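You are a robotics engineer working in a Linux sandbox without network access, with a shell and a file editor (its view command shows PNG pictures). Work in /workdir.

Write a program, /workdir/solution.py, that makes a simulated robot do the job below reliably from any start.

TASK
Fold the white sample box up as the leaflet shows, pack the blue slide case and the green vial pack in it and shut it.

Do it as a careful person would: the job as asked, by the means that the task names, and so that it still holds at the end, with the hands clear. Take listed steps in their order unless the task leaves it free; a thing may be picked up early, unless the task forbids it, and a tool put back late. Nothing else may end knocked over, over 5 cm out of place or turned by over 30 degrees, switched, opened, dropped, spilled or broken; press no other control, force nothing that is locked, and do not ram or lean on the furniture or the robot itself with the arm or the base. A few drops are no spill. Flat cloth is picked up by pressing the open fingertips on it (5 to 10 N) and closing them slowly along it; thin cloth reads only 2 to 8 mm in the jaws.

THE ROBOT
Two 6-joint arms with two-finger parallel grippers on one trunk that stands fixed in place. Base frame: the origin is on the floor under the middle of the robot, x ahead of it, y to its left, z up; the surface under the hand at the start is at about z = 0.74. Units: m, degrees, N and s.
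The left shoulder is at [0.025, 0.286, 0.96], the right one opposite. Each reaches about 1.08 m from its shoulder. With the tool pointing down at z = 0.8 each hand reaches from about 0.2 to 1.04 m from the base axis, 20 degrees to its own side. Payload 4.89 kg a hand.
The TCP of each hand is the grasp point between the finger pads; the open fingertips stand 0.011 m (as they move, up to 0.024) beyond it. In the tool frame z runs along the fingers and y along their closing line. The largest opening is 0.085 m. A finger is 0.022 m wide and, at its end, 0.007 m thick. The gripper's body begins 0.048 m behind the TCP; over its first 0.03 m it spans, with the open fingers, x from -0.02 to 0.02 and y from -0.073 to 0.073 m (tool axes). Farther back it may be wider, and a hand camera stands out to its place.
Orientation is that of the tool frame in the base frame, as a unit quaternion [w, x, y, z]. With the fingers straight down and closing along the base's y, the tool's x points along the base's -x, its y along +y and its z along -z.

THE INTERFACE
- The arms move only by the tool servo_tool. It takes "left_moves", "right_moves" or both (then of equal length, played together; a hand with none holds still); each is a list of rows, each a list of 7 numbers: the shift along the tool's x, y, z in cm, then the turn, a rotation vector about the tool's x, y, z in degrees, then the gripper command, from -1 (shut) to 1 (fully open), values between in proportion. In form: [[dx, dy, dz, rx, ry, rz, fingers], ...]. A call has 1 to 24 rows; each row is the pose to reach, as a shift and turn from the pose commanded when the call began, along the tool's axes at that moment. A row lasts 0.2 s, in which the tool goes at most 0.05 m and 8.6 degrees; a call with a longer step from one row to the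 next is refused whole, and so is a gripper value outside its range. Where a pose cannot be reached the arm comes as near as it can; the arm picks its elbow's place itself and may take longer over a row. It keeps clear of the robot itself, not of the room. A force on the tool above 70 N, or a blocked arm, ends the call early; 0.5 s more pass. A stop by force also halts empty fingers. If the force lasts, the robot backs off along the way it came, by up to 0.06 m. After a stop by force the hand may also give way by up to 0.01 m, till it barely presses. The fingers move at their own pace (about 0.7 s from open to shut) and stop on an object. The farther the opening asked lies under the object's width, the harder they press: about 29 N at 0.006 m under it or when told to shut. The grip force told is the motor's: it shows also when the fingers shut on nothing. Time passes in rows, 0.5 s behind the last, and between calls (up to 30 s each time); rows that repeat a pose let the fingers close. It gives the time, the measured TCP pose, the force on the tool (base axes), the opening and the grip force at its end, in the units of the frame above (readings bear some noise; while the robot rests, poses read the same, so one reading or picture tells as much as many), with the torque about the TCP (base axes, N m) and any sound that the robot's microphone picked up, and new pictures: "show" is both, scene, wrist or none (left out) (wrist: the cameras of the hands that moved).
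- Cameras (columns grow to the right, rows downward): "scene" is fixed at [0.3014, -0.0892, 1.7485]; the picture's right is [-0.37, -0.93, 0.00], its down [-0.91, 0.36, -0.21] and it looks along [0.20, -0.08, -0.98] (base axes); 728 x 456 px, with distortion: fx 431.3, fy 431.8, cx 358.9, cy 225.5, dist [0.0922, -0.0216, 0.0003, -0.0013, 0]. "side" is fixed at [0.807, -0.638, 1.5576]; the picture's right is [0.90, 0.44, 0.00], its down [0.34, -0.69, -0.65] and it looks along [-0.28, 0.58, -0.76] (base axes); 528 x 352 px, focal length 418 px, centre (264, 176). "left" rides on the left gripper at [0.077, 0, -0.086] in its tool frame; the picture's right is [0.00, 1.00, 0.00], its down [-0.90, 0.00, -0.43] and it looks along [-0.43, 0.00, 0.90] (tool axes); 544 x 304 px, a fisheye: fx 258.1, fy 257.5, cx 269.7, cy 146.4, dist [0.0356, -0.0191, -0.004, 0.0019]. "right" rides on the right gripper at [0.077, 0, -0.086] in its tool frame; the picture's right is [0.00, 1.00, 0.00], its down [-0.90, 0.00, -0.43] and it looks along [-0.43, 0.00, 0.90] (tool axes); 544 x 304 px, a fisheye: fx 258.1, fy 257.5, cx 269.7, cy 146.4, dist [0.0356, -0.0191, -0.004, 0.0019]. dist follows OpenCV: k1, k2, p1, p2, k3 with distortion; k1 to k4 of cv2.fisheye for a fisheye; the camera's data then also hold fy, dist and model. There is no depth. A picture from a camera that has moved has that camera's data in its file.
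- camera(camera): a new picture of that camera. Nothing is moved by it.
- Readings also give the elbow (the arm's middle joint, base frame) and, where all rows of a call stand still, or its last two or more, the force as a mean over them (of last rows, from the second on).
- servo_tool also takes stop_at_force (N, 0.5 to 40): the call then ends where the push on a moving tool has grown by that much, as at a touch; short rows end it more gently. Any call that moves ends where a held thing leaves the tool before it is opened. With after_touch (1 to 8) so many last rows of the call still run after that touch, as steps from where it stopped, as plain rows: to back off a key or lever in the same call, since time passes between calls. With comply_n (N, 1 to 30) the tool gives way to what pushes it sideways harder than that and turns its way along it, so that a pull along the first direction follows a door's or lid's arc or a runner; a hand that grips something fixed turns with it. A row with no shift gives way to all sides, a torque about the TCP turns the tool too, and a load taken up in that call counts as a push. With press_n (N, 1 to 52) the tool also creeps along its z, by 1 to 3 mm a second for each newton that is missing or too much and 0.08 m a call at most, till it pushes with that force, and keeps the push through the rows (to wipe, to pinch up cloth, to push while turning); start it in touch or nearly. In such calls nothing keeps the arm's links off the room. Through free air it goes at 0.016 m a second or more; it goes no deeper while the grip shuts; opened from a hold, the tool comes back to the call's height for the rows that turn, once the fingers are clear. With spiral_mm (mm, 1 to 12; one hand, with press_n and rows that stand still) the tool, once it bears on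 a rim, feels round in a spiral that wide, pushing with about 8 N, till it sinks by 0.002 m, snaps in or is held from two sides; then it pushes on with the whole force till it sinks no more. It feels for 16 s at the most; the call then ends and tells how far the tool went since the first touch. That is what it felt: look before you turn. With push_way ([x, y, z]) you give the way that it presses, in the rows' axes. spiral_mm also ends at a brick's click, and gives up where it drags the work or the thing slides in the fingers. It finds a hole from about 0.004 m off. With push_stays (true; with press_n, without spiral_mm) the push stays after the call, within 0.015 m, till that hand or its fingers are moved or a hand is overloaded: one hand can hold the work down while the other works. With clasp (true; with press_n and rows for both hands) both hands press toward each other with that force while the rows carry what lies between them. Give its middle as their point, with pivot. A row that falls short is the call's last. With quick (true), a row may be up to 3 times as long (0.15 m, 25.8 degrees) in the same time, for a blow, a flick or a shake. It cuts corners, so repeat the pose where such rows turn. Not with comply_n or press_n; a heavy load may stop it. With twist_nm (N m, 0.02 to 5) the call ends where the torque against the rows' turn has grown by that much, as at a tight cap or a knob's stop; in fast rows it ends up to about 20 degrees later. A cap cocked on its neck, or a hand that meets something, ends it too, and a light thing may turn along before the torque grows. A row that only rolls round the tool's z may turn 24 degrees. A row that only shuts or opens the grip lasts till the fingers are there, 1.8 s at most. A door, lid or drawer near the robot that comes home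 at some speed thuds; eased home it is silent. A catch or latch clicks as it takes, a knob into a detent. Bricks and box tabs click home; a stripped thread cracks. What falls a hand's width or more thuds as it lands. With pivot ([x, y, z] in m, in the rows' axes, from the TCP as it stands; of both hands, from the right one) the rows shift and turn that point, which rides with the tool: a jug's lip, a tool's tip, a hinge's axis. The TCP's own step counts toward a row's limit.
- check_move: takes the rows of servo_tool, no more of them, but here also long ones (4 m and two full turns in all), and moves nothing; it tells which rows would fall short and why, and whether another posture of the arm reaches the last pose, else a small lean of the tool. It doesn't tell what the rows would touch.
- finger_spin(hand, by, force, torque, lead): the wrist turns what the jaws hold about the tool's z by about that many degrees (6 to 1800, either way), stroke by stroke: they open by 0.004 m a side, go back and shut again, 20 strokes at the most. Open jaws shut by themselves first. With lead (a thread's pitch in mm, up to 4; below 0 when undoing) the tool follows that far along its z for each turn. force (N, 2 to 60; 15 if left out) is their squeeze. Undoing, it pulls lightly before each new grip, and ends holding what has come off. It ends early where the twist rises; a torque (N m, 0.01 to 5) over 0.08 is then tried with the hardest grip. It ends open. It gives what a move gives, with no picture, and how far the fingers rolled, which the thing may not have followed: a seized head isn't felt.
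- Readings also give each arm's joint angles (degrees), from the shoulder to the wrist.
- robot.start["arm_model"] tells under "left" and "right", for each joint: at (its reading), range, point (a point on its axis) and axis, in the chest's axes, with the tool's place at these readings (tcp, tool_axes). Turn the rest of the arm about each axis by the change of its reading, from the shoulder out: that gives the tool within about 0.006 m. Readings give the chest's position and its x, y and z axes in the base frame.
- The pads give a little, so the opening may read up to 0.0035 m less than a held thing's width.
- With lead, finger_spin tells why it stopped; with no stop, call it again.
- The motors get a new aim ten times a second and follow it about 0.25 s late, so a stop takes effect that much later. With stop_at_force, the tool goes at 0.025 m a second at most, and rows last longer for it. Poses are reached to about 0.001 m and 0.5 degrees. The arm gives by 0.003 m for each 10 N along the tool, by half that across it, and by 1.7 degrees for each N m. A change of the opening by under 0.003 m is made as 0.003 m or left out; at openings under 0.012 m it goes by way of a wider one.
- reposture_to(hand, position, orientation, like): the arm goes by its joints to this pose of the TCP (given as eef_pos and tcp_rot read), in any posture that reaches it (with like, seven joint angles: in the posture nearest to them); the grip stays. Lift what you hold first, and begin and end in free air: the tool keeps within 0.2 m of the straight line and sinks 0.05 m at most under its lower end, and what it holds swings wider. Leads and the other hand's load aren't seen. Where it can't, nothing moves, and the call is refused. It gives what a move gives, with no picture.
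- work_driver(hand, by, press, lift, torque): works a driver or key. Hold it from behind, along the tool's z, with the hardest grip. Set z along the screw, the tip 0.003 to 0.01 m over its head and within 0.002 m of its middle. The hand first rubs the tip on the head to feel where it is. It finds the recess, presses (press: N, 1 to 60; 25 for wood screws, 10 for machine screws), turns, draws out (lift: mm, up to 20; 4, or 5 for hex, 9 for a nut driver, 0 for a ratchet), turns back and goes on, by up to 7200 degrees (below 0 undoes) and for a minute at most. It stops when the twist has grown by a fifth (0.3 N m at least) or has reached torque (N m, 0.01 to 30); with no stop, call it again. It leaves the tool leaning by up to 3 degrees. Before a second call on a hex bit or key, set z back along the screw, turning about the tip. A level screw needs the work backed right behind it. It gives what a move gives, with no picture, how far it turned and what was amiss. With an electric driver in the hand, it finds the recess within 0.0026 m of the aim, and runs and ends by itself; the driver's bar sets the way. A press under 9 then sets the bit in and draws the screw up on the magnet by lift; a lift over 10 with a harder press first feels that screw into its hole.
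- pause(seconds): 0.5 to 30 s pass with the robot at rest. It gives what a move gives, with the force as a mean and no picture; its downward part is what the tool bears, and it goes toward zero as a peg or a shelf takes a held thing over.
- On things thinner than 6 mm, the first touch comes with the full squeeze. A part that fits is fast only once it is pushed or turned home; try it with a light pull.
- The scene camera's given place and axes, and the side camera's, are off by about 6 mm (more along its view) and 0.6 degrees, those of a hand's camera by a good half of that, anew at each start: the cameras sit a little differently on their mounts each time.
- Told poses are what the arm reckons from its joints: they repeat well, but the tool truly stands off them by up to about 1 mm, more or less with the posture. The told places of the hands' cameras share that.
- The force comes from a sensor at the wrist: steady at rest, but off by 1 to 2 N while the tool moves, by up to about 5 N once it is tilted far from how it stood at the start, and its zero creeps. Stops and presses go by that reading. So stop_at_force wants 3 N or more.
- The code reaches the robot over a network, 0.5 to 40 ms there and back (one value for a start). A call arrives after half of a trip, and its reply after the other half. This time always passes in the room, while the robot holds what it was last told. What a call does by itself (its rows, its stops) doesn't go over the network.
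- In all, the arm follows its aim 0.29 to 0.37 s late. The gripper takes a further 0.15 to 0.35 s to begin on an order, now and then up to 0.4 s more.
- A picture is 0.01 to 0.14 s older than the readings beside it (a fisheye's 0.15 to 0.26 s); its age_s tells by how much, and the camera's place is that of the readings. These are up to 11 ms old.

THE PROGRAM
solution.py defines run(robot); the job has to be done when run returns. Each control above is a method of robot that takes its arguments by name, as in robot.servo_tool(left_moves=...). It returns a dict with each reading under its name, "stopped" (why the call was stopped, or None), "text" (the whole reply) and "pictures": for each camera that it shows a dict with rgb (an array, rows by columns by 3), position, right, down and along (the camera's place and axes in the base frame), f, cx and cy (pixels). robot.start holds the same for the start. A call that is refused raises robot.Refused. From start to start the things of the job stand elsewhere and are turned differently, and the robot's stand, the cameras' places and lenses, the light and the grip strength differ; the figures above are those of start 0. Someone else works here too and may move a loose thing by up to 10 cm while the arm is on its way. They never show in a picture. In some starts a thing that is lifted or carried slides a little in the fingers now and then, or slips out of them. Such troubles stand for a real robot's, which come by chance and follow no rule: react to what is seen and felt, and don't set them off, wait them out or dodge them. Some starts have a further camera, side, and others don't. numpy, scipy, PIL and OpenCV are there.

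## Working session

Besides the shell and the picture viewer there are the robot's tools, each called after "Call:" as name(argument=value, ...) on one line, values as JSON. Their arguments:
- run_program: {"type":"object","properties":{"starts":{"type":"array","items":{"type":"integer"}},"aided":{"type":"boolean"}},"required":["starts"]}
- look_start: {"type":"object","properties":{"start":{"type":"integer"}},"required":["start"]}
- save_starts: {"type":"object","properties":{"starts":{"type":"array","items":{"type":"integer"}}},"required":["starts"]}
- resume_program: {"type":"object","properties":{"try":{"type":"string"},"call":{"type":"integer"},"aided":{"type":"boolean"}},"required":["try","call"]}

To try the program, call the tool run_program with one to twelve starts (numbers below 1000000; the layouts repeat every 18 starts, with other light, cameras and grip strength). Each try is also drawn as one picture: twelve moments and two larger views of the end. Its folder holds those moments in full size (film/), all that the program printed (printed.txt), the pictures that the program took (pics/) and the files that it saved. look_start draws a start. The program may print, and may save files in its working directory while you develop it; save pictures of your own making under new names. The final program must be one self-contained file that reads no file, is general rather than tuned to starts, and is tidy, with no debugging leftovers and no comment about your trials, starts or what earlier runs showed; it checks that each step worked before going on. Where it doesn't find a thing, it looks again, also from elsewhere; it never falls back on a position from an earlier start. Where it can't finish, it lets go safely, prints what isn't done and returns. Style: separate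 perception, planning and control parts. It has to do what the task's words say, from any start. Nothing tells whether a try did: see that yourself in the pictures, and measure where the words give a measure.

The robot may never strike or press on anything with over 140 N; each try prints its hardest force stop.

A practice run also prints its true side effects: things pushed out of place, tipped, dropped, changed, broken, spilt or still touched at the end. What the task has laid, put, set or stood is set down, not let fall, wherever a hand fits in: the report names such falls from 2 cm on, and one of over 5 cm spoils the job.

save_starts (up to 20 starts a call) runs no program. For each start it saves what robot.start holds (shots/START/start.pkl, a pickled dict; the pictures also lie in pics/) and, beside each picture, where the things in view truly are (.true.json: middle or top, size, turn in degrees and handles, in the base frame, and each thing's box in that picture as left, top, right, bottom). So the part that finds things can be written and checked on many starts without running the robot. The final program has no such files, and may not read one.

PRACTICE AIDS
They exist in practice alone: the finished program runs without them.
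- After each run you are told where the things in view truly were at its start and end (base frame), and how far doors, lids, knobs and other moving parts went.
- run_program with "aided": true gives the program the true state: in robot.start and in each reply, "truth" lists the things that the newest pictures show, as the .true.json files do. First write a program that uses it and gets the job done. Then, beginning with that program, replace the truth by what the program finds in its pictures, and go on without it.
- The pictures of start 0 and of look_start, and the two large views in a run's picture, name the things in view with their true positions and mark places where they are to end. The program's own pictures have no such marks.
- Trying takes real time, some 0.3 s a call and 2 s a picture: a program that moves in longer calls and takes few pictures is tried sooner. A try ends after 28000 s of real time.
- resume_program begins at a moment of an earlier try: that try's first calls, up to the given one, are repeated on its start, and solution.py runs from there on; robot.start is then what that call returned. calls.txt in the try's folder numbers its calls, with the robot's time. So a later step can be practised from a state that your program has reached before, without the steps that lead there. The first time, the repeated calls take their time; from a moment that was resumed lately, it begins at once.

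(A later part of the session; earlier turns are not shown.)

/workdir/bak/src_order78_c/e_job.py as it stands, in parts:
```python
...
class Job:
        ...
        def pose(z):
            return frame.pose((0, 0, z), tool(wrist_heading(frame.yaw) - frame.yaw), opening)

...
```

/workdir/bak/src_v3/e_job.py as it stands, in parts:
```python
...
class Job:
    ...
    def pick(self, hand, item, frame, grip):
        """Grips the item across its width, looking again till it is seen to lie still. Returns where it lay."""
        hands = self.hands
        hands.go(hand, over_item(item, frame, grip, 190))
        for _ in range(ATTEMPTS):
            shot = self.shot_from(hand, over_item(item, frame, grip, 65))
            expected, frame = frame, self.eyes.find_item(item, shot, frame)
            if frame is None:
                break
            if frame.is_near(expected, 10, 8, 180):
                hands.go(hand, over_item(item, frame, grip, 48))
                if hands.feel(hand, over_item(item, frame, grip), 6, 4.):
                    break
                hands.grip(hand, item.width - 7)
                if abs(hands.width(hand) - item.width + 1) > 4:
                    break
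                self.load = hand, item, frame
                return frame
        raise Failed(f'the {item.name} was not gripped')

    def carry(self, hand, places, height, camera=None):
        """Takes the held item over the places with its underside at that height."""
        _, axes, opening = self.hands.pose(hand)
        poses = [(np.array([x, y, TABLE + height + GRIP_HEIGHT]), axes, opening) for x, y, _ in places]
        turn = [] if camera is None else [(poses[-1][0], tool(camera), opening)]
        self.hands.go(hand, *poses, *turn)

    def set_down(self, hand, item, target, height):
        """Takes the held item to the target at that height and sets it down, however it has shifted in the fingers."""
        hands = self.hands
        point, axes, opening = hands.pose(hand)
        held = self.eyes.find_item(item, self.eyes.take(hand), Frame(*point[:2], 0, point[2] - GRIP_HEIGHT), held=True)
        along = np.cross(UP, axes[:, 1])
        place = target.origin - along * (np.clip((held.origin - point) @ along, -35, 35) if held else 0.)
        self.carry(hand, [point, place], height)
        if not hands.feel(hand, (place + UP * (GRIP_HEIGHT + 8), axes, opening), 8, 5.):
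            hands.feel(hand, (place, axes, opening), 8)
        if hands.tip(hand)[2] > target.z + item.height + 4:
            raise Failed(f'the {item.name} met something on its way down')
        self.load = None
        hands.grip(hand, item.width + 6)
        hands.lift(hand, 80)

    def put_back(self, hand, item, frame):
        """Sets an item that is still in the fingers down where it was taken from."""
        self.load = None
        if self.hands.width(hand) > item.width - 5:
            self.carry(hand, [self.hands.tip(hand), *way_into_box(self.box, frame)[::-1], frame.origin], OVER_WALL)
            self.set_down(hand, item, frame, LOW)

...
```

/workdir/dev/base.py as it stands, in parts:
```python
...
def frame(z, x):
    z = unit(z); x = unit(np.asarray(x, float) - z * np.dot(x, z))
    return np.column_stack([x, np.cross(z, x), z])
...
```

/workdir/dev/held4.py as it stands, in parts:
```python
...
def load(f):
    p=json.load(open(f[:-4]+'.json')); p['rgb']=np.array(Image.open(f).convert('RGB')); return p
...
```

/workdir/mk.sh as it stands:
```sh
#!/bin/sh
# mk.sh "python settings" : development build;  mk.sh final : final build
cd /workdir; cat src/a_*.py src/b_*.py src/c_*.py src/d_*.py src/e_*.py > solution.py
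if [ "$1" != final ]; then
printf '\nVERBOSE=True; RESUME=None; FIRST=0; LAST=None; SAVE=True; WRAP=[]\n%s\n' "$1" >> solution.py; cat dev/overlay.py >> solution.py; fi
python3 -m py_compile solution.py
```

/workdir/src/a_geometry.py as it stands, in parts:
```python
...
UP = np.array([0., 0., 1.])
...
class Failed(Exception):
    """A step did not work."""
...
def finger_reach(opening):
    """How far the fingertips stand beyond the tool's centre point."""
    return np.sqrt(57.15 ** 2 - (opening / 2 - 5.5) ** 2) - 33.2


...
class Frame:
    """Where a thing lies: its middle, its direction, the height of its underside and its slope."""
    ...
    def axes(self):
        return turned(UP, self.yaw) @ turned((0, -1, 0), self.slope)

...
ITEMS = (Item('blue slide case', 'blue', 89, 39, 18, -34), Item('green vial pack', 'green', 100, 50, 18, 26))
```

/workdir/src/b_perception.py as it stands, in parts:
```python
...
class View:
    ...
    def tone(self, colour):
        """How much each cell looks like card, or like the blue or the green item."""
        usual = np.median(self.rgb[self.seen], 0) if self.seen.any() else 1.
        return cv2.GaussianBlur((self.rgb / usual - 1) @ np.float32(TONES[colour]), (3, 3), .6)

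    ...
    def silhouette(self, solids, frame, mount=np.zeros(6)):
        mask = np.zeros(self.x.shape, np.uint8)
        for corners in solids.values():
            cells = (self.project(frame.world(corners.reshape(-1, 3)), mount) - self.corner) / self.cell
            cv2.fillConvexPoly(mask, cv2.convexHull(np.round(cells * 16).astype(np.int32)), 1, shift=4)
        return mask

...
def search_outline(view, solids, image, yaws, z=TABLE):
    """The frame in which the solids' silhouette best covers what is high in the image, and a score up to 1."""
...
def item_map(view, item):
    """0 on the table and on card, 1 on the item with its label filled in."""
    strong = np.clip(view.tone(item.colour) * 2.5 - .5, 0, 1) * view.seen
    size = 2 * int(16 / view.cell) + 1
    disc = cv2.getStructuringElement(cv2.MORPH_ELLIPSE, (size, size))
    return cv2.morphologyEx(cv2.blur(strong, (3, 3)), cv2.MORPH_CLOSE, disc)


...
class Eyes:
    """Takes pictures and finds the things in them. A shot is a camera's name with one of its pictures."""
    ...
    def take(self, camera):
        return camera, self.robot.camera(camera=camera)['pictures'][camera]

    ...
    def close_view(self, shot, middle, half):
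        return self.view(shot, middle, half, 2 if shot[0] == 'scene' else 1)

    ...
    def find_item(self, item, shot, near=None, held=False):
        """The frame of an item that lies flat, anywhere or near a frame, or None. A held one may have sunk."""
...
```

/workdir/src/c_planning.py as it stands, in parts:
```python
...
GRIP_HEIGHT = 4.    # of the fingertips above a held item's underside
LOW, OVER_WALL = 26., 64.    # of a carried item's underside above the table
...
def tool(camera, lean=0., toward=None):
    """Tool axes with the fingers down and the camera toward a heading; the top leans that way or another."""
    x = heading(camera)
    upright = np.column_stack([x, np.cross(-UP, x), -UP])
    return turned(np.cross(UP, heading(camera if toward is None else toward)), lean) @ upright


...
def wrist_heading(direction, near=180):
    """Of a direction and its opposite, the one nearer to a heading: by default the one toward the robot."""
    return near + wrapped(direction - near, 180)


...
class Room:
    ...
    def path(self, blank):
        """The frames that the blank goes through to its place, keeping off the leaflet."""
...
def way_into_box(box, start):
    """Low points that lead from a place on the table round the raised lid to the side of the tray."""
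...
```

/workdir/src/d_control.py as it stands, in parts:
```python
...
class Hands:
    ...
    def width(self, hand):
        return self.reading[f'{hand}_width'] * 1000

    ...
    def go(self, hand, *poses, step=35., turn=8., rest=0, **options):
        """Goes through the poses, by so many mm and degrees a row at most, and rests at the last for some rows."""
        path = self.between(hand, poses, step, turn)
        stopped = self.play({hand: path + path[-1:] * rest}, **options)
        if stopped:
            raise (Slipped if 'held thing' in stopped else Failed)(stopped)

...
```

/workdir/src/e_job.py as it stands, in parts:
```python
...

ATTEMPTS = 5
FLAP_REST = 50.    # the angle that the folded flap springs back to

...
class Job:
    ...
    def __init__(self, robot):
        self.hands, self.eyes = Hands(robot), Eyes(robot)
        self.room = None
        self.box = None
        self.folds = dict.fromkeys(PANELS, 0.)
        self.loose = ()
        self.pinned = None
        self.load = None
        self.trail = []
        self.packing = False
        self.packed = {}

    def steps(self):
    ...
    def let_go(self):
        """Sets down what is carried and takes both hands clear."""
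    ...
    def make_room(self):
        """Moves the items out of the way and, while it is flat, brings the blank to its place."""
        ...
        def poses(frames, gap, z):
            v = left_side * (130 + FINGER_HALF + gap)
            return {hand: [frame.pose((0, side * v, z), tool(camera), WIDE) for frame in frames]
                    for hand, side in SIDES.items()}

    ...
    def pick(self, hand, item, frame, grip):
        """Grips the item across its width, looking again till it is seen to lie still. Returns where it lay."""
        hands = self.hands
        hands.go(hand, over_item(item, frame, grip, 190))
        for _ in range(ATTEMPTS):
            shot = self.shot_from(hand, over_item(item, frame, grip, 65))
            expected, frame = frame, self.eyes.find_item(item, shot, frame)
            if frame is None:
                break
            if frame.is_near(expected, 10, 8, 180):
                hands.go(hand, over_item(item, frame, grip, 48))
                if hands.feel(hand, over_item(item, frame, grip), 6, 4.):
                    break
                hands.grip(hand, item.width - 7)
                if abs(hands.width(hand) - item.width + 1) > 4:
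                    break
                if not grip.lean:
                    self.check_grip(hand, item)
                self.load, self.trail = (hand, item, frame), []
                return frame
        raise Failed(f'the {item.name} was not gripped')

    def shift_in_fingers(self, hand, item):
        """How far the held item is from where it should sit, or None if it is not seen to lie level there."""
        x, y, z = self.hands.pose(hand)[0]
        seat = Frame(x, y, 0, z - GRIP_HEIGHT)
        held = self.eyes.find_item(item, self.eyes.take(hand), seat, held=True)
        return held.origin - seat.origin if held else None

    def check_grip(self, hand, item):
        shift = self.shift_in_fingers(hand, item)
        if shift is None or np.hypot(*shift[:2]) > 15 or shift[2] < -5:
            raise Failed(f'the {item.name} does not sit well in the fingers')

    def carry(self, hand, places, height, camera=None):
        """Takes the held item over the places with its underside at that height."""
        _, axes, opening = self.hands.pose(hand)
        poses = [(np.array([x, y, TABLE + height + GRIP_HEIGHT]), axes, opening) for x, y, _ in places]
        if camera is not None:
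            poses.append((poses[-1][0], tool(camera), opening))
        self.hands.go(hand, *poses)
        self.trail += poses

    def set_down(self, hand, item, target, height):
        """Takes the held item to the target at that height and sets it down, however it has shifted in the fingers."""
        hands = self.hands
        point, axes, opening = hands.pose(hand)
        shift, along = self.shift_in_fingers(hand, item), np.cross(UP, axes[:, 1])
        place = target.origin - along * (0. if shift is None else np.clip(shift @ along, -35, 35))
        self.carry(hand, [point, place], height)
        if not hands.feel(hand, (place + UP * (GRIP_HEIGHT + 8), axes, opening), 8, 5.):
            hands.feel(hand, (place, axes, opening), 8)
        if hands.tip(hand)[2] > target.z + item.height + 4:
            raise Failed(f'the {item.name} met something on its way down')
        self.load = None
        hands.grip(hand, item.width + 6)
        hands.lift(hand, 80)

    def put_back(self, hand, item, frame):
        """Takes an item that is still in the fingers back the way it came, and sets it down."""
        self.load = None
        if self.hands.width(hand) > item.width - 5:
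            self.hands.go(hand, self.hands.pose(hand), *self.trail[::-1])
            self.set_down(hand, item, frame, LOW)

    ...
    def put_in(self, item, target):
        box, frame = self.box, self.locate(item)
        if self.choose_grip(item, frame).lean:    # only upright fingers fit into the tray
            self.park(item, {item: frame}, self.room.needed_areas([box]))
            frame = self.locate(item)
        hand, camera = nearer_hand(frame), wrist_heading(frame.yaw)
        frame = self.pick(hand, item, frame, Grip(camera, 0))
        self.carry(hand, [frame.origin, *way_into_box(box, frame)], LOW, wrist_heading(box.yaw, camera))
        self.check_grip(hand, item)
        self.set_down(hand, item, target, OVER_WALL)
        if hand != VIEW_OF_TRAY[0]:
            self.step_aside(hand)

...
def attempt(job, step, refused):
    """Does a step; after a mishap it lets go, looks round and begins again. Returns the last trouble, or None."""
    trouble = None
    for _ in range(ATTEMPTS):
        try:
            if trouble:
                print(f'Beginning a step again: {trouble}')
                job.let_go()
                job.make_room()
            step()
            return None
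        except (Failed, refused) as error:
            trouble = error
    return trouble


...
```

Call:
run_program(starts=[3617,114])

```text
start 3617: the program ran to its end; ended at 863 s after 459 calls; force stops 0; side effects: none; picture: runs/075_start3617/film.png
truly, at the start (base frame, m): white sample box middle [0.56, 0.009, 0.741], turned -146.0 degrees; blue slide case middle [0.528, 0.273, 0.749], turned -155.0 degrees; white sample box inside top [0.561, 0.008, 0.743], turned -146.0 degrees; green vial pack middle [0.445, -0.277, 0.749], turned -122.0 degrees; white sample box lid flap middle [0.712, -0.216, 0.741], turned to 0.0 degrees (shut 90.0, open 0.0); white sample box right lid wing middle [0.587, -0.201, 0.741], turned to 0.0 degrees (shut 90.0, open 0.0); white sample box left front ear middle [0.593, 0.149, 0.741], turned to -0.0 degrees (shut 90.0, open 0.0); white sample box lid middle [0.664, -0.145, 0.741], turned to 0.0 degrees (shut 90.0, open 0.0); white sample box left side middle [0.648, 0.068, 0.741], turned to -0.0 degrees (shut 90.0, open 0.0); box leaflet middle [0.926, 0.055, 0.873], turned -96.0 degrees; white sample box right back ear middle [0.525, -0.128, 0.741], turned to 0.0 degrees (shut 90.0, open 0.0); white sample box left lid wing middle [0.744, -0.095, 0.741], turned to 0.0 degrees (shut 90.0, open 0.0); white sample box inner wall middle [0.476, 0.134, 0.741], turned to 0.0 degrees (shut 90.0, open 0.0); white sample box wall top middle [0.491, 0.112, 0.741], turned to -0.0 degrees (shut 90.0, open 0.0); white sample box back wall middle [0.613, -0.07, 0.741], turned to -0.0 degrees (shut 90.0, open 0.0); white sample box front wall middle [0.506, 0.089, 0.741], turned to -0.0 degrees (shut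 90.0, open 0.0)
truly, at the end (base frame, m): white sample box middle [0.563, 0.019, 0.741], turned -180.0 degrees; blue slide case middle [0.527, 0.014, 0.752], turned -89.0 degrees; white sample box inside top [0.563, 0.017, 0.743], turned -180.0 degrees; green vial pack middle [0.59, 0.015, 0.752], turned -90.0 degrees
truly, parts that move: white sample box lid flap turns from 90 (shut) to 0 (open) degrees: 0 at the start, -7.2 to 103.3 on the way, 86.9 at the end; white sample box right lid wing turns from 90 (shut) to 0 (open) degrees: 0 at the start, 0 to 151.5 on the way, 87.8 at the end; white sample box left front ear turns from 90 (shut) to 0 (open) degrees: -0 at the start, -2 to 154 on the way, 89.6 at the end; white sample box lid turns from 90 (shut) to 0 (open) degrees: 0 at the start, -0.2 to 92.7 on the way, 92.7 at the end; white sample box left side turns from 90 (shut) to 0 (open) degrees: -0 at the start, -0 to 135.3 on the way, 89.5 at the end; white sample box right back ear turns from 90 (shut) to 0 (open) degrees: 0 at the start, -0.2 to 163.6 on the way, 89.4 at the end; white sample box left lid wing turns from 90 (shut) to 0 (open) degrees: 0 at the start, 0 to 150.7 on the way, 87.7 at the end; white sample box inner wall turns from 90 (shut) to 0 (open) degrees: 0 at the start, 0 to 123.1 on the way, 86.4 at the end
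blue left [3.9, 0.8, -2.4]
blue left [3.3, 1.3, -1.9]
green right [0.9, 1.6, -0.0]
green right [0.3, 1.3, -0.7]
blue left [3.8, 1.3, -2.1]
blue left [0.6, 1.3, -1.7]
blue left [0.6, 1.3, -1.7]
green right [6.7, 8.6, -6.6]
591s c301 !! the green vial pack does not sit well in the fingers 
Beginning a step again: the green vial pack does not sit well in the fingers
green right [5.5, 8.1, -5.6]
637s c331 !! the green vial pack does not sit well in the fingers 
Beginning a step again: the green vial pack does not sit well in the fingers
green right [6.6, 6.7, -5.1]
684s c361 !! the green vial pack does not sit well in the fingers 
Beginning a step again: the green vial pack does not sit well in the fingers
green right [0.5, 1.8, -0.1]
736s c392 !! stopped in row 14 (right hand): the held thing left the tool; the commanded pose is now the measured one 
Beginning a step again: stopped in row 14 (right hand): the held thing left the tool; the commanded pose is now the measured one
green right [0.6, 1.7, 0.1]
green right [-0.6, 1.2, -0.1]
green right [-0.6, 1.1, 0.1]
863s c459 DONE

start 114: the program ran to its end; ended at 679 s after 351 calls; force stops 0; side effects: none; picture: runs/075_start114/film.png
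truly, at the start (base frame, m): white sample box middle [0.58, 0.063, 0.741], turned -42.0 degrees; blue slide case middle [0.498, 0.264, 0.749], turned 35.0 degrees; white sample box inside top [0.582, 0.064, 0.743], turned -42.0 degrees; green vial pack middle [0.357, -0.254, 0.749], turned -39.0 degrees; white sample box left back ear middle [0.567, 0.205, 0.741], turned to 0.0 degrees (shut 90.0, open 0.0); white sample box left lid wing middle [0.638, 0.267, 0.741], turned to 0.0 degrees (shut 90.0, open 0.0); white sample box left side middle [0.502, 0.134, 0.741], turned to -0.0 degrees (shut 90.0, open 0.0); white sample box back wall middle [0.645, 0.134, 0.741], turned to -0.0 degrees (shut 90.0, open 0.0); white sample box lid middle [0.706, 0.201, 0.741], turned to 0.0 degrees (shut 90.0, open 0.0); white sample box lid flap middle [0.764, 0.264, 0.741], turned to 0.0 degrees (shut 90.0, open 0.0); white sample box left front ear middle [0.437, 0.062, 0.741], turned to -0.0 degrees (shut 90.0, open 0.0); white sample box right back ear middle [0.723, 0.062, 0.741], turned to 0.0 degrees (shut 90.0, open 0.0); white sample box right lid wing middle [0.778, 0.139, 0.741], turned to 0.0 degrees (shut 90.0, open 0.0); white sample box right front ear middle [0.593, -0.08, 0.741], turned to -0.0 degrees (shut 90.0, open 0.0); white sample box front wall middle [0.516, -0.008, 0.741], turned to -0.0 degrees (shut 90.0, open 0.0); white sample box right side middle [0.659, -0.008, 0.741], turned to -0.0 degrees (shut 90.0, open 0.0)
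truly, at the end (base frame, m): white sample box middle [0.542, 0.014, 0.741], turned 180.0 degrees; blue slide case middle [0.505, 0.009, 0.752], turned 89.0 degrees; white sample box inside top [0.542, 0.012, 0.743], turned 180.0 degrees; green vial pack middle [0.567, 0.014, 0.752], turned -91.0 degrees
truly, parts that move: white sample box left back ear turns from 90 (shut) to 0 (open) degrees: 0 at the start, -0.4 to 163.8 on the way, 89.4 at the end; white sample box left lid wing turns from 90 (shut) to 0 (open) degrees: 0 at the start, 0 to 150.8 on the way, 87.7 at the end; white sample box left side turns from 90 (shut) to 0 (open) degrees: -0 at the start, -0.2 to 134.3 on the way, 89.5 at the end; white sample box back wall turns from 90 (shut) to 0 (open) degrees: -0 at the start, -1 to 90.7 on the way, 87.3 at the end; white sample box lid turns from 90 (shut) to 0 (open) degrees: 0 at the start, -0.3 to 92.8 on the way, 92.8 at the end; white sample box lid flap turns from 90 (shut) to 0 (open) degrees: 0 at the start, -7.3 to 103.2 on the way, 86.8 at the end; white sample box left front ear turns from 90 (shut) to 0 (open) degrees: -0 at the start, -0.3 to 153.5 on the way, 89.6 at the end; white sample box right back ear turns from 90 (shut) to 0 (open) degrees: 0 at the start, 0 to 163.4 on the way, 89.4 at the end
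blue left [3.3, 1.8, -2.3]
blue left [3.0, 1.7, -1.5]
green right [1.0, -0.7, 0.4]
green right [0.8, -0.8, -0.1]
blue left [3.5, 1.6, -2.3]
blue left [-0.5, 3.9, -1.3]
blue left [-0.3, 3.9, -1.7]
green right [1.5, 0.0, 0.3]
green right [0.5, -1.5, -0.7]
green right [0.5, -1.6, -0.7]
679s c351 DONE
```

```bash
cd /workdir && python3 - <<'E'
import pickle, numpy as np, cv2
from PIL import Image
L=pickle.load(open('runs/075_start3617/log.pkl','rb'))
ims=[]
for e in L['log']:
    if e['camera']=='right' and e['step']==8 and e['picture']['position'][2]<.89:
        print(e['call'], e['picture']['position'], e['picture']['age_s']); ims.append((e['call'],e['picture']['rgb']))
ims=ims[:5]+ims[-1:]+[('old341',np.array(Image.open('runs/074_start3617/pics/341_right.png').convert('RGB'))),('old060',np.array(Image.open('runs/074_start3617/pics/060_right.png').convert('RGB')))]
M=np.zeros((2*480,4*360,3),np.uint8)
for i,(c,im) in enumerate(ims):
    t=cv2.resize(np.ascontiguousarray(im[54:294,175:355]),(360,480),interpolation=cv2.INTER_CUBIC)
    cv2.putText(t,str(c),(5,25),0,.8,(255,0,0),2)
    M[(i//4)*480:(i//4+1)*480,(i%4)*360:(i%4+1)*360]=t
Image.fromarray(M).save('dev/mheld2.png')
E
grep -n "green\|!!" runs/075_start3617/trace.txt | tail -40 | cut -c1-150
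```

```text
301 [ 0.6389 -0.4311  0.8514] 0.19
331 [ 0.6382 -0.4302  0.8505] 0.185
361 [ 0.6379 -0.4311  0.8497] 0.179
391 [ 0.6381 -0.4302  0.8503] 0.166
421 [ 0.6947 -0.1921  0.8508] 0.181
423 [ 0.7347 -0.06    0.8773] 0.189
424 [ 0.7347 -0.0601  0.8774] 0.172
18:  green scene at 446,-277,0,58
22:  green scene at 446,-277,0,58
40:  green scene at 446,-278,0,58
43:  green right at 445,-276,0,58
47:  green right at 446,-274,-1,58
49:  green right at 681,-364,25,58
58:  green scene at 681,-367,0,58
74:  green scene at 681,-367,0,58
270:  tray green None
291:  tray green None
293:  green scene at 681,-367,0,59
296:  green right at 680,-366,0,58
300:  green right at 686,-358,-8,58
301:  !! the green vial pack does not sit well in the fingers
323:  tray green None
325:  green scene at 681,-367,0,59
328:  green right at 679,-366,0,58
332:  green right at 684,-358,-7,58
333:  !! the green vial pack does not sit well in the fingers
355:  tray green None
357:  green scene at 679,-366,0,59
360:  green right at 678,-365,0,58
364:  green right at 685,-358,-6,58
365:  !! the green vial pack does not sit well in the fingers
387:  tray green None
389:  green scene at 680,-367,0,58
392:  green right at 679,-366,0,58
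396:  green right at 679,-364,-1,58
398:  !! stopped in row 14 (right hand): the held thing left the tool; the commanded pose is now the measured one
419:  tray green None
421:  green scene at 737,-128,0,58
424:  green right at 735,-127,0,58
428:  green right at 736,-125,-1,58
430:  green right at 734,18,26,90
431:  green right at 734,18,26,90
441:  tray green [-44.   2.] [48. 48.]
```

View /workdir/dev/mheld2.png

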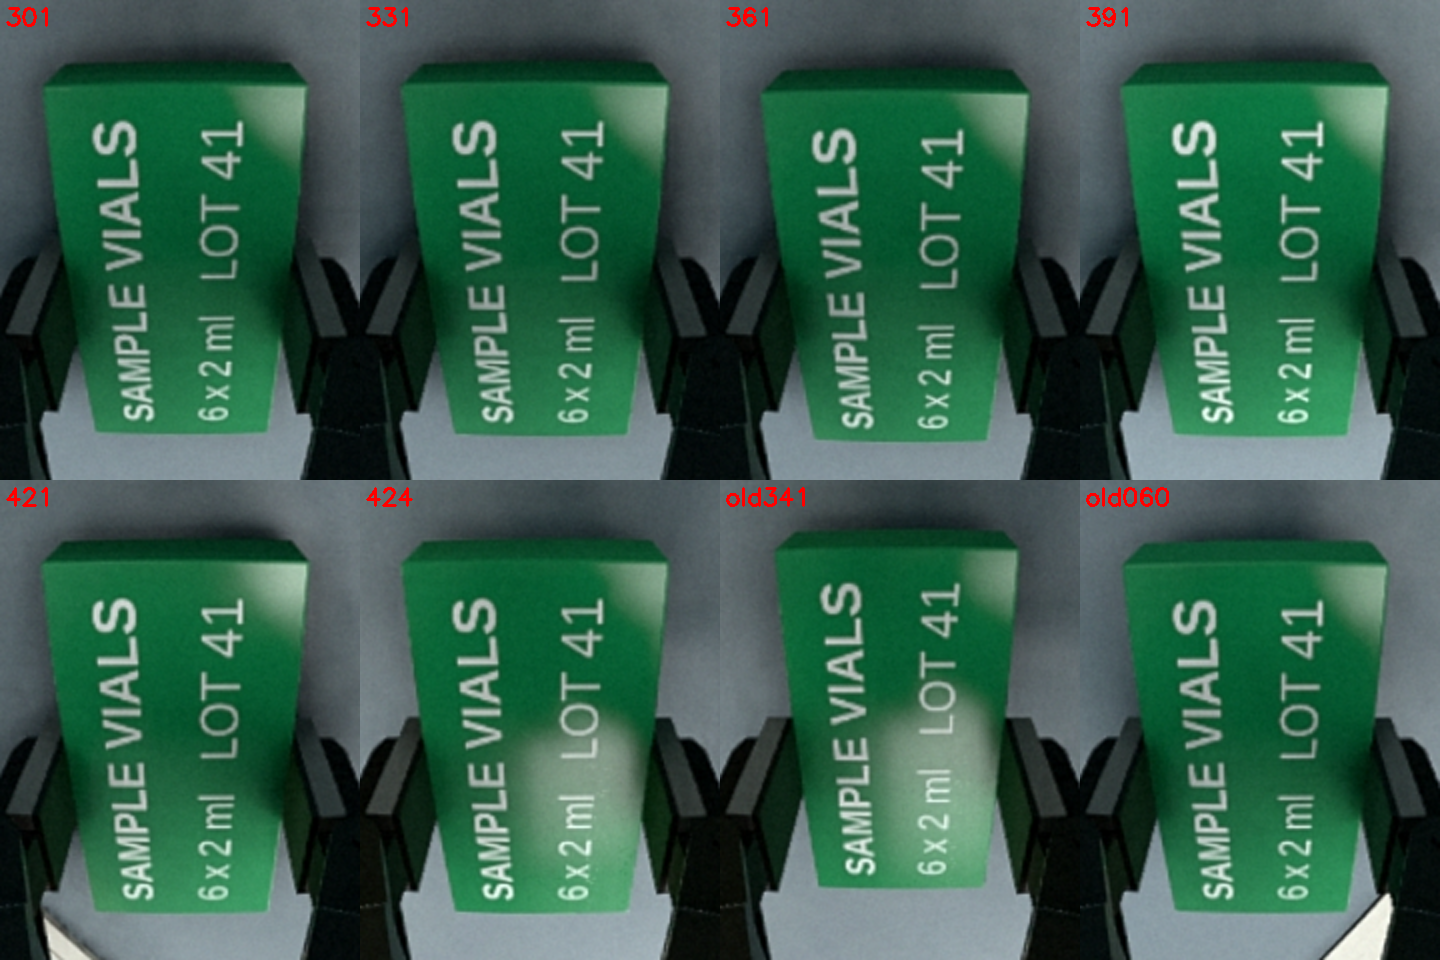

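```bash
cd /workdir && cat src/a_*.py src/b_*.py src/c_*.py src/d_*.py src/e_*.py > dev/cur.py && cat > dev/held5.py <<'E'
import sys; sys.path.insert(0,'/workdir/dev')
import pickle, numpy as np, cv2, cur as S
from PIL import Image
L=pickle.load(open('runs/075_start3617/log.pkl','rb'))
eyes=S.Eyes(None); eyes.mounts=L['mounts']; item=S.ITEMS[1]
tiles=[]
for e in L['log']:
    p=e['picture']
    if e['camera']=='right' and e['call'] in (301,361,391,424):
        y=np.array(p['right']); z=np.array(p['along'])*.9025-np.array(p['down'])*.4307; x=np.cross(y,z)
        tip=np.array(p['position'])*1000-x*77+z*86+z*S.finger_reach(43)
        seat=S.Frame(*tip[:2],0,tip[2]-4); shot=('right',p)
        view=eyes.view(shot,(seat.x,seat.y,seat.z+18),200,2)
        fr,sc=S.search_outline(view,item.solids,S.item_map(view,item),range(0,180,10),seat.z)
        h=eyes.find_item(item,shot,seat,held=True)
        print(e['call'],'search',np.round(fr.origin-seat.origin,1),fr.yaw,round(sc,2),'fit',np.round(h.origin-seat.origin,1))
        fine=eyes.close_view(shot,(seat.x,seat.y,seat.z+18),100)
        im=fine.rgb.astype(np.uint8).copy(); im[~fine.seen]=(90,0,90)
        t=np.clip(fine.tone('green')*60+80,0,255).astype(np.uint8); t=np.dstack([t]*3); t[~fine.seen]=(90,0,90)
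        col=[]
        for a in (im,t):
            a=cv2.resize(a,None,fx=2,fy=2,interpolation=cv2.INTER_NEAREST)
            for f,c in ((fr,(0,0,255)),(h,(255,0,0))):
                m=cv2.resize(fine.silhouette(item.solids,f),None,fx=2,fy=2,interpolation=cv2.INTER_NEAREST)
                cv2.drawContours(a,cv2.findContours(m,0,1)[0],-1,c,1)
            col.append(a)
        tiles.append(np.vstack(col))
Image.fromarray(np.hstack(tiles)).save('dev/mheld3.png')
E
python3 dev/held5.py
```

```text
301 search [1. 3. 0.] 60 0.87 fit [ 6.2  7.9 -6.8]
361 search [3. 5. 0.] 60 0.87 fit [ 4.6  6.6 -2.4]
391 search [1. 3. 0.] 60 0.87 fit [0.4 1.4 0.5]
424 search [-1. -1.  0.] 90 0.88 fit [-0.4  0.7 -0. ]
```

View /workdir/dev/mheld3.png

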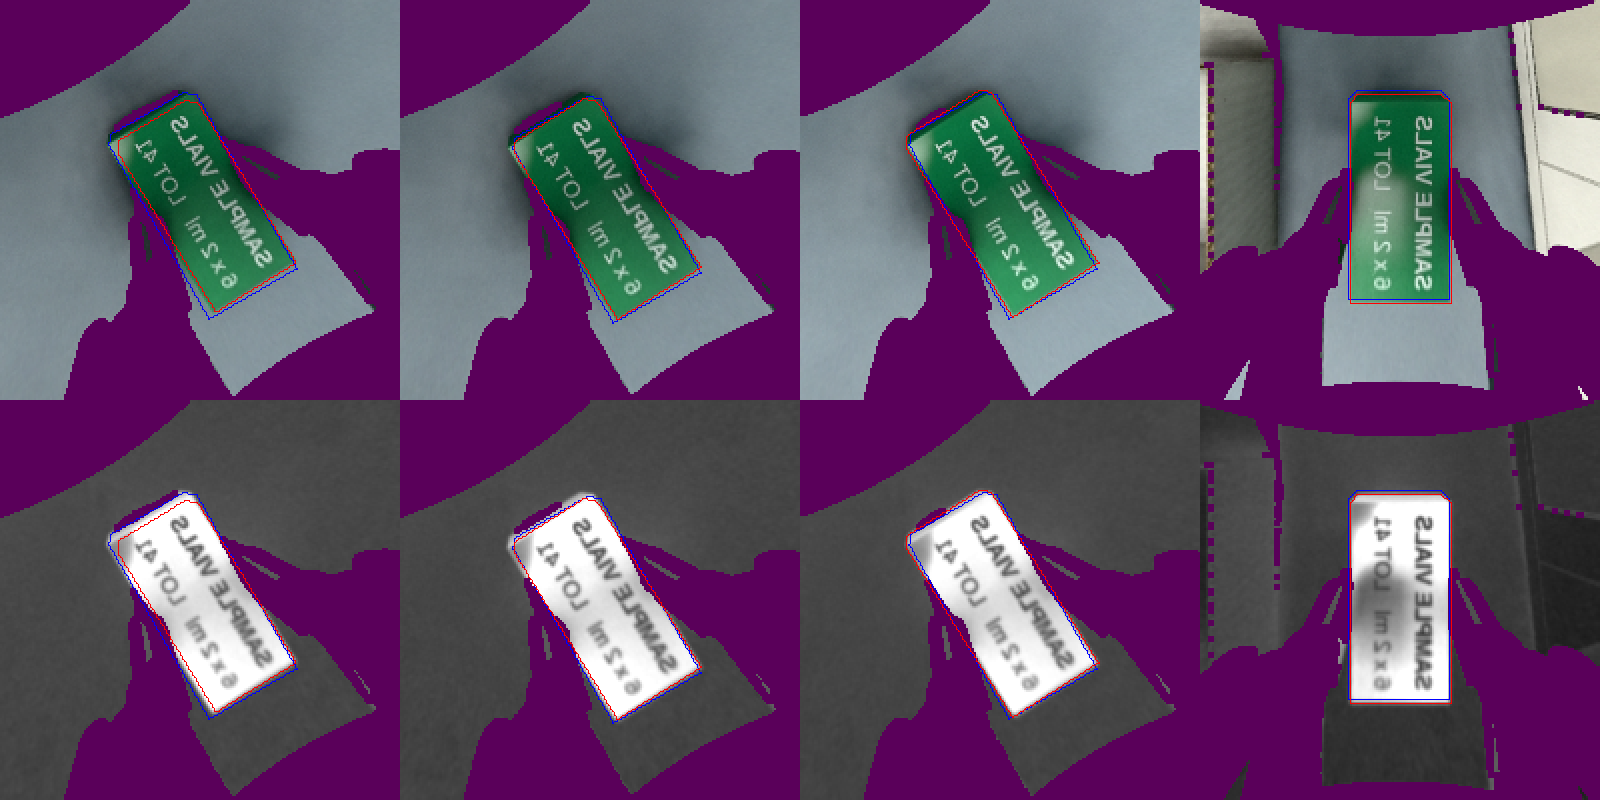

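```bash
cd /workdir && cp bak/src_v3/*.py src/ && python3 - <<'E'
p='src/e_job.py'
s=open(p).read()
def rep(a,b):
    global s
    assert s.count(a)==1,(a,s.count(a))
    s=s.replace(a,b)
rep("ATTEMPTS = 5\n","ATTEMPTS = 6\nREGRIPS = 2    # at most, as glare and shadow can make a sound grip look poor\n")
rep("""        self.load = None
        self.packing = False
""","""        self.load = None
        self.trail = []
        self.regrips = 0
        self.packing = False
""")
rep("""                self.load = hand, item, frame
                return frame
        raise Failed(f'the {item.name} was not gripped')
""","""                self.load, self.trail = (hand, item, frame), []
                return frame
        raise Failed(f'the {item.name} was not gripped')

    def shift_in_fingers(self, hand, item):
        \"\"\"How far the lifted item is from where it should sit, or None if it is not seen to lie level there.\"\"\"
        x, y, z = self.hands.pose(hand)[0]
        seat = Frame(x, y, 0, z - GRIP_HEIGHT)
        held = self.eyes.find_item(item, self.eyes.take(hand), seat, held=True)
        return held.origin - seat.origin if held else None

    def check_grip(self, hand, item):
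        \"\"\"Calls for a new grip if the item has slid so far that it might fall or catch on a wall.\"\"\"
        shift = self.shift_in_fingers(hand, item)
        if self.regrips < REGRIPS and (shift is None or np.hypot(*shift[:2]) > 15 or shift[2] < -4.5):
            self.regrips += 1
            raise Failed(f'the {item.name} does not sit well in the fingers')
""")
rep("""        turn = [] if camera is None else [(poses[-1][0], tool(camera), opening)]
        self.hands.go(hand, *poses, *turn)
""","""        if camera is not None:
            poses.append((poses[-1][0], tool(camera), opening))
        self.hands.go(hand, *poses)
        self.trail += poses
""")
rep("""        held = self.eyes.find_item(item, self.eyes.take(hand), Frame(*point[:2], 0, point[2] - GRIP_HEIGHT), held=True)
        along = np.cross(UP, axes[:, 1])
        place = target.origin - along * (np.clip((held.origin - point) @ along, -35, 35) if held else 0.)
""","""        shift, along = self.shift_in_fingers(hand, item), np.cross(UP, axes[:, 1])
        place = target.origin - along * (0. if shift is None else np.clip(shift @ along, -35, 35))
""")
rep("""        \"\"\"Sets an item that is still in the fingers down where it was taken from.\"\"\"
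        self.load = None
        if self.hands.width(hand) > item.width - 5:
            self.carry(hand, [self.hands.tip(hand), *way_into_box(self.box, frame)[::-1], frame.origin], OVER_WALL)
""","""        \"\"\"Takes an item that is still in the fingers back the way it came, and sets it down.\"\"\"
        self.load = None
        if self.hands.width(hand) > item.width - 5:
            self.hands.go(hand, self.hands.pose(hand), *self.trail[::-1])
""")
rep("""wrist_heading(box.yaw, camera))
        self.set_down(hand, item, target, OVER_WALL)
""","""wrist_heading(box.yaw, camera))
        self.check_grip(hand, item)
        self.set_down(hand, item, target, OVER_WALL)
""")
rep("""            if trouble:
                job.let_go()
                job.make_room()
""","""            if trouble:
                print(f'Beginning a step again: {trouble}')
                job.let_go()
                job.make_room()
""")
open(p,'w').write(s)
E
./mk.sh "VERBOSE=False
FORCED = set()
def _sh(self, hand, item, inner=Job.shift_in_fingers):
    s = inner(self, hand, item); print(item.colour, hand, None if s is None else np.round(s, 1).tolist())
    if self.packing and item not in FORCED:
        FORCED.add(item); return None
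    return s
Job.shift_in_fingers = _sh"
```

```text
(no output)
```

Call:
run_program(starts=[3616,3609,3605])

```text
start 3616: the program ran to its end; ended at 704 s after 385 calls; force stops 0; side effects: none; picture: runs/076_start3616/film.png
truly, at the start (base frame, m): white sample box middle [0.435, 0.02, 0.741], turned -179.0 degrees; blue slide case middle [0.359, 0.304, 0.749], turned -116.0 degrees; white sample box inside top [0.435, 0.018, 0.743], turned -179.0 degrees; green vial pack middle [0.33, -0.343, 0.749], turned -102.0 degrees; white sample box left lid wing middle [0.534, -0.167, 0.741], turned to 0.0 degrees (shut 90.0, open 0.0); white sample box lid flap middle [0.44, -0.252, 0.741], turned to 0.0 degrees (shut 90.0, open 0.0); white sample box inner wall middle [0.431, 0.17, 0.741], turned to 0.0 degrees (shut 90.0, open 0.0); white sample box left front ear middle [0.538, 0.12, 0.741], turned to -0.0 degrees (shut 90.0, open 0.0); white sample box lid middle [0.438, -0.166, 0.741], turned to 0.0 degrees (shut 90.0, open 0.0); white sample box wall top middle [0.432, 0.143, 0.741], turned to -0.0 degrees (shut 90.0, open 0.0); white sample box left back ear middle [0.542, -0.073, 0.741], turned to 0.0 degrees (shut 90.0, open 0.0); white sample box front wall middle [0.432, 0.116, 0.741], turned to -0.0 degrees (shut 90.0, open 0.0); white sample box left side middle [0.54, 0.022, 0.741], turned to -0.0 degrees (shut 90.0, open 0.0); white sample box back wall middle [0.437, -0.076, 0.741], turned to -0.0 degrees (shut 90.0, open 0.0); white sample box right front ear middle [0.327, 0.115, 0.741], turned to -0.0 degrees (shut 90.0, open 0.0); box leaflet middle [0.799, 0.065, 0.873], turned -76.0 degrees
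truly, at the end (base frame, m): white sample box middle [0.437, 0.026, 0.741], turned -179.0 degrees; blue slide case middle [0.403, 0.019, 0.752], turned -89.0 degrees; white sample box inside top [0.437, 0.024, 0.743], turned -179.0 degrees; green vial pack middle [0.465, 0.021, 0.752], turned -89.0 degrees
truly, parts that move: white sample box left lid wing turns from 90 (shut) to 0 (open) degrees: 0 at the start, 0 to 150.8 on the way, 87.7 at the end; white sample box lid flap turns from 90 (shut) to 0 (open) degrees: 0 at the start, -7 to 104.7 on the way, 86.8 at the end; white sample box inner wall turns from 90 (shut) to 0 (open) degrees: 0 at the start, 0 to 125.2 on the way, 86.3 at the end; white sample box left front ear turns from 90 (shut) to 0 (open) degrees: -0 at the start, -2.3 to 154.3 on the way, 89.6 at the end; white sample box lid turns from 90 (shut) to 0 (open) degrees: 0 at the start, -0.4 to 92.8 on the way, 92.8 at the end; white sample box wall top turns from 90 (shut) to 0 (open) degrees: -0 at the start, -0 to 95.6 on the way, 92.8 at the end; white sample box left back ear turns from 90 (shut) to 0 (open) degrees: 0 at the start, -2.3 to 163.9 on the way, 89.4 at the end; white sample box front wall turns from 90 (shut) to 0 (open) degrees: -0 at the start, -0.1 to 90.8 on the way, 89.4 at the end
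green right [1.1, 1.3, -0.2]
blue left [0.7, 3.1, -2.0]
480s c252 !! the blue slide case does not sit well in the fingers 
Beginning a step again: the blue slide case does not sit well in the fingers
blue left [1.2, 2.1, -2.4]
blue left [1.3, 3.3, -1.6]
blue left [1.3, 3.3, -1.6]
green right [-0.9, 2.4, -0.2]
570s c308 !! the green vial pack does not sit well in the fingers 
Beginning a step again: the green vial pack does not sit well in the fingers
green right [0.4, 1.5, -1.0]
green right [2.0, 2.3, -0.5]
green right [2.0, 2.2, -0.6]
704s c385 DONE

start 3609: the program ran to its end; ended at 804 s after 411 calls; force stops 0; side effects: none; picture: runs/076_start3609/film.png
truly, at the start (base frame, m): white sample box middle [0.599, -0.193, 0.741], turned 101.0 degrees; blue slide case middle [0.624, 0.234, 0.749], turned -110.0 degrees; white sample box inside top [0.598, -0.193, 0.743], turned 101.0 degrees; green vial pack middle [0.501, -0.417, 0.749], turned -129.0 degrees; white sample box left side middle [0.619, -0.297, 0.741], turned to -0.0 degrees (shut 90.0, open 0.0); white sample box left back ear middle [0.526, -0.315, 0.741], turned to 0.0 degrees (shut 90.0, open 0.0); white sample box left front ear middle [0.715, -0.278, 0.741], turned to -0.0 degrees (shut 90.0, open 0.0); white sample box left lid wing middle [0.431, -0.322, 0.741], turned to 0.0 degrees (shut 90.0, open 0.0); white sample box back wall middle [0.505, -0.211, 0.741], turned to -0.0 degrees (shut 90.0, open 0.0); white sample box front wall middle [0.693, -0.175, 0.741], turned to -0.0 degrees (shut 90.0, open 0.0); white sample box wall top middle [0.72, -0.17, 0.741], turned to -0.0 degrees (shut 90.0, open 0.0); white sample box right side middle [0.579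, -0.089, 0.741], turned to -0.0 degrees (shut 90.0, open 0.0); white sample box lid middle [0.416, -0.228, 0.741], turned to -0.0 degrees (shut 90.0, open 0.0); white sample box inner wall middle [0.747, -0.165, 0.741], turned to 0.0 degrees (shut 90.0, open 0.0); white sample box right front ear middle [0.675, -0.071, 0.741], turned to -0.0 degrees (shut 90.0, open 0.0); white sample box right back ear middle [0.486, -0.108, 0.741], turned to 0.0 degrees (shut 90.0, open 0.0)
truly, at the end (base frame, m): white sample box middle [0.547, 0.012, 0.741], turned -180.0 degrees; blue slide case middle [0.511, 0.008, 0.752], turned -89.0 degrees; white sample box inside top [0.547, 0.011, 0.743], turned -180.0 degrees; green vial pack middle [0.573, 0.009, 0.752], turned -90.0 degrees
truly, parts that move: white sample box left side turns from 90 (shut) to 0 (open) degrees: -0 at the start, -0.1 to 134.7 on the way, 89.5 at the end; white sample box left back ear turns from 90 (shut) to 0 (open) degrees: 0 at the start, -1 to 163 on the way, 89.4 at the end; white sample box left front ear turns from 90 (shut) to 0 (open) degrees: -0 at the start, -1 to 152.2 on the way, 89.6 at the end; white sample box left lid wing turns from 90 (shut) to 0 (open) degrees: 0 at the start, 0 to 152 on the way, 88.1 at the end; white sample box back wall turns from 90 (shut) to 0 (open) degrees: -0 at the start, -1.2 to 90.7 on the way, 87.3 at the end; white sample box front wall turns from 90 (shut) to 0 (open) degrees: -0 at the start, -0.1 to 90.7 on the way, 89.4 at the end; white sample box wall top turns from 90 (shut) to 0 (open) degrees: -0 at the start, -0 to 95.7 on the way, 92.7 at the end; white sample box right side turns from 90 (shut) to 0 (open) degrees: -0 at the start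, -0 to 132.7 on the way, 89.5 at the end
blue left [-0.4, 3.6, -2.5]
green right [1.5, 3.1, -1.2]
blue left [-1.0, 3.1, -2.9]
572s c282 !! the blue slide case does not sit well in the fingers 
Beginning a step again: the blue slide case does not sit well in the fingers
blue left [0.6, 3.7, -2.9]
blue left [-1.4, 3.7, -5.0]
632s c319 !! the blue slide case does not sit well in the fingers 
Beginning a step again: the blue slide case does not sit well in the fingers
blue left [0.3, 3.8, -5.4]
blue left [-1.7, 3.3, -2.1]
blue left [-1.7, 3.4, -2.1]
green right [-0.9, 3.3, -1.2]
green right [-0.8, 3.3, -1.2]
804s c411 DONE

start 3605: the program ran to its end; ended at 811 s after 421 calls; force stops 0; side effects: none; picture: runs/076_start3605/film.png
truly, at the start (base frame, m): white sample box middle [0.56, -0.132, 0.741], turned -45.0 degrees; blue slide case middle [0.42, 0.091, 0.749], turned 144.0 degrees; white sample box inside top [0.561, -0.131, 0.743], turned -45.0 degrees; green vial pack middle [0.545, -0.414, 0.749], turned -57.0 degrees; white sample box left lid wing middle [0.627, 0.069, 0.741], turned to 0.0 degrees (shut 90.0, open 0.0); white sample box left back ear middle [0.553, 0.01, 0.741], turned to 0.0 degrees (shut 90.0, open 0.0); white sample box lid middle [0.692, -0.001, 0.741], turned to 0.0 degrees (shut 90.0, open 0.0); white sample box back wall middle [0.628, -0.065, 0.741], turned to -0.0 degrees (shut 90.0, open 0.0); white sample box lid flap middle [0.753, 0.06, 0.741], turned to 0.0 degrees (shut 90.0, open 0.0); white sample box right front ear middle [0.565, -0.276, 0.741], turned to -0.0 degrees (shut 90.0, open 0.0); white sample box left side middle [0.486, -0.057, 0.741], turned to -0.0 degrees (shut 90.0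, open 0.0); white sample box right lid wing middle [0.761, -0.066, 0.741], turned to 0.0 degrees (shut 90.0, open 0.0); white sample box inner wall middle [0.453, -0.238, 0.741], turned to 0.0 degrees (shut 90.0, open 0.0); white sample box wall top middle [0.473, -0.219, 0.741], turned to -0.0 degrees (shut 90.0, open 0.0); white sample box front wall middle [0.492, -0.2, 0.741], turned to -0.0 degrees (shut 90.0, open 0.0); white sample box right back ear middle [0.702, -0.14, 0.741], turned to 0.0 degrees (shut 90.0, open 0.0)
truly, at the end (base frame, m): white sample box middle [0.547, 0.012, 0.741], turned 180.0 degrees; blue slide case middle [0.511, 0.011, 0.752], turned 89.0 degrees; white sample box inside top [0.547, 0.011, 0.743], turned 180.0 degrees; green vial pack middle [0.574, 0.013, 0.752], turned -90.0 degrees
truly, parts that move: white sample box left lid wing turns from 90 (shut) to 0 (open) degrees: 0 at the start, 0 to 150.7 on the way, 87.7 at the end; white sample box left back ear turns from 90 (shut) to 0 (open) degrees: 0 at the start, -1.2 to 162.1 on the way, 89.4 at the end; white sample box lid turns from 90 (shut) to 0 (open) degrees: 0 at the start, -0.2 to 93.1 on the way, 93.1 at the end; white sample box back wall turns from 90 (shut) to 0 (open) degrees: -0 at the start, -0.7 to 90.7 on the way, 87.4 at the end; white sample box lid flap turns from 90 (shut) to 0 (open) degrees: 0 at the start, -7.1 to 103.2 on the way, 86.5 at the end; white sample box right front ear turns from 90 (shut) to 0 (open) degrees: -0 at the start, -0 to 152.3 on the way, 89.6 at the end; white sample box left side turns from 90 (shut) to 0 (open) degrees: -0 at the start, -0.1 to 134.8 on the way, 89.5 at the end; white sample box right lid wing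 turns from 90 (shut) to 0 (open) degrees: 0 at the start, 0 to 153.8 on the way, 89.3 at the end
blue left [0.8, -2.4, -3.7]
green right [1.9, -0.6, -0.8]
blue left [-0.2, -3.2, -1.1]
573s c292 !! the blue slide case does not sit well in the fingers 
Beginning a step again: the blue slide case does not sit well in the fingers
blue left [1.5, -2.5, -1.6]
blue left [-0.0, -2.2, -2.5]
blue left [-0.0, -2.3, -2.5]
green right [0.3, -1.3, -2.4]
668s c348 !! the green vial pack does not sit well in the fingers 
Beginning a step again: the green vial pack does not sit well in the fingers
green right [0.1, -1.9, -0.3]
green right [-0.4, -1.1, -2.4]
green right [-0.4, -1.1, -2.3]
811s c421 DONE
```

```bash
cd /workdir && ./mk.sh final && cp solution.py bak/solution_v4.py && mkdir -p bak/src_v4 && cp src/*.py bak/src_v4/ && diff bak/solution_v3.py solution.py; awk 'length>120' solution.py | wc -l; python3 -m pyflakes solution.py 2>&1 | head; grep -n "open(\|pickle\|truth" solution.py
```

```text
873c873,874
< ATTEMPTS = 5
---
> ATTEMPTS = 6
> REGRIPS = 2    # at most, as glare and shadow can make a sound grip look poor
895a897,898
>         self.trail = []
>         self.regrips = 0
1075c1078
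<                 self.load = hand, item, frame
---
>                 self.load, self.trail = (hand, item, frame), []
1078a1082,1095
>     def shift_in_fingers(self, hand, item):
>         """How far the lifted item is from where it should sit, or None if it is not seen to lie level there."""
>         x, y, z = self.hands.pose(hand)[0]
>         seat = Frame(x, y, 0, z - GRIP_HEIGHT)
>         held = self.eyes.find_item(item, self.eyes.take(hand), seat, held=True)
>         return held.origin - seat.origin if held else None
> 
>     def check_grip(self, hand, item):
>         """Calls for a new grip if the item has slid so far that it might fall or catch on a wall."""
>         shift = self.shift_in_fingers(hand, item)
>         if self.regrips < REGRIPS and (shift is None or np.hypot(*shift[:2]) > 15 or shift[2] < -4.5):
>             self.regrips += 1
>             raise Failed(f'the {item.name} does not sit well in the fingers')
> 
1083,1084c1100,1103
<         turn = [] if camera is None else [(poses[-1][0], tool(camera), opening)]
<         self.hands.go(hand, *poses, *turn)
---
>         if camera is not None:
>             poses.append((poses[-1][0], tool(camera), opening))
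>         self.hands.go(hand, *poses)
>         self.trail += poses
1090,1092c1109,1110
<         held = self.eyes.find_item(item, self.eyes.take(hand), Frame(*point[:2], 0, point[2] - GRIP_HEIGHT), held=True)
<         along = np.cross(UP, axes[:, 1])
<         place = target.origin - along * (np.clip((held.origin - point) @ along, -35, 35) if held else 0.)
---
>         shift, along = self.shift_in_fingers(hand, item), np.cross(UP, axes[:, 1])
>         place = target.origin - along * (0. if shift is None else np.clip(shift @ along, -35, 35))
1103c1121
<         """Sets an item that is still in the fingers down where it was taken from."""
---
>         """Takes an item that is still in the fingers back the way it came, and sets it down."""
1106c1124
<             self.carry(hand, [self.hands.tip(hand), *way_into_box(self.box, frame)[::-1], frame.origin], OVER_WALL)
---
>             self.hands.go(hand, self.hands.pose(hand), *self.trail[::-1])
1374a1393
>         self.check_grip(hand, item)
1427a1447
>                 print(f'Beginning a step again: {trouble}')
0
python3.13: No module named pyflakes
```

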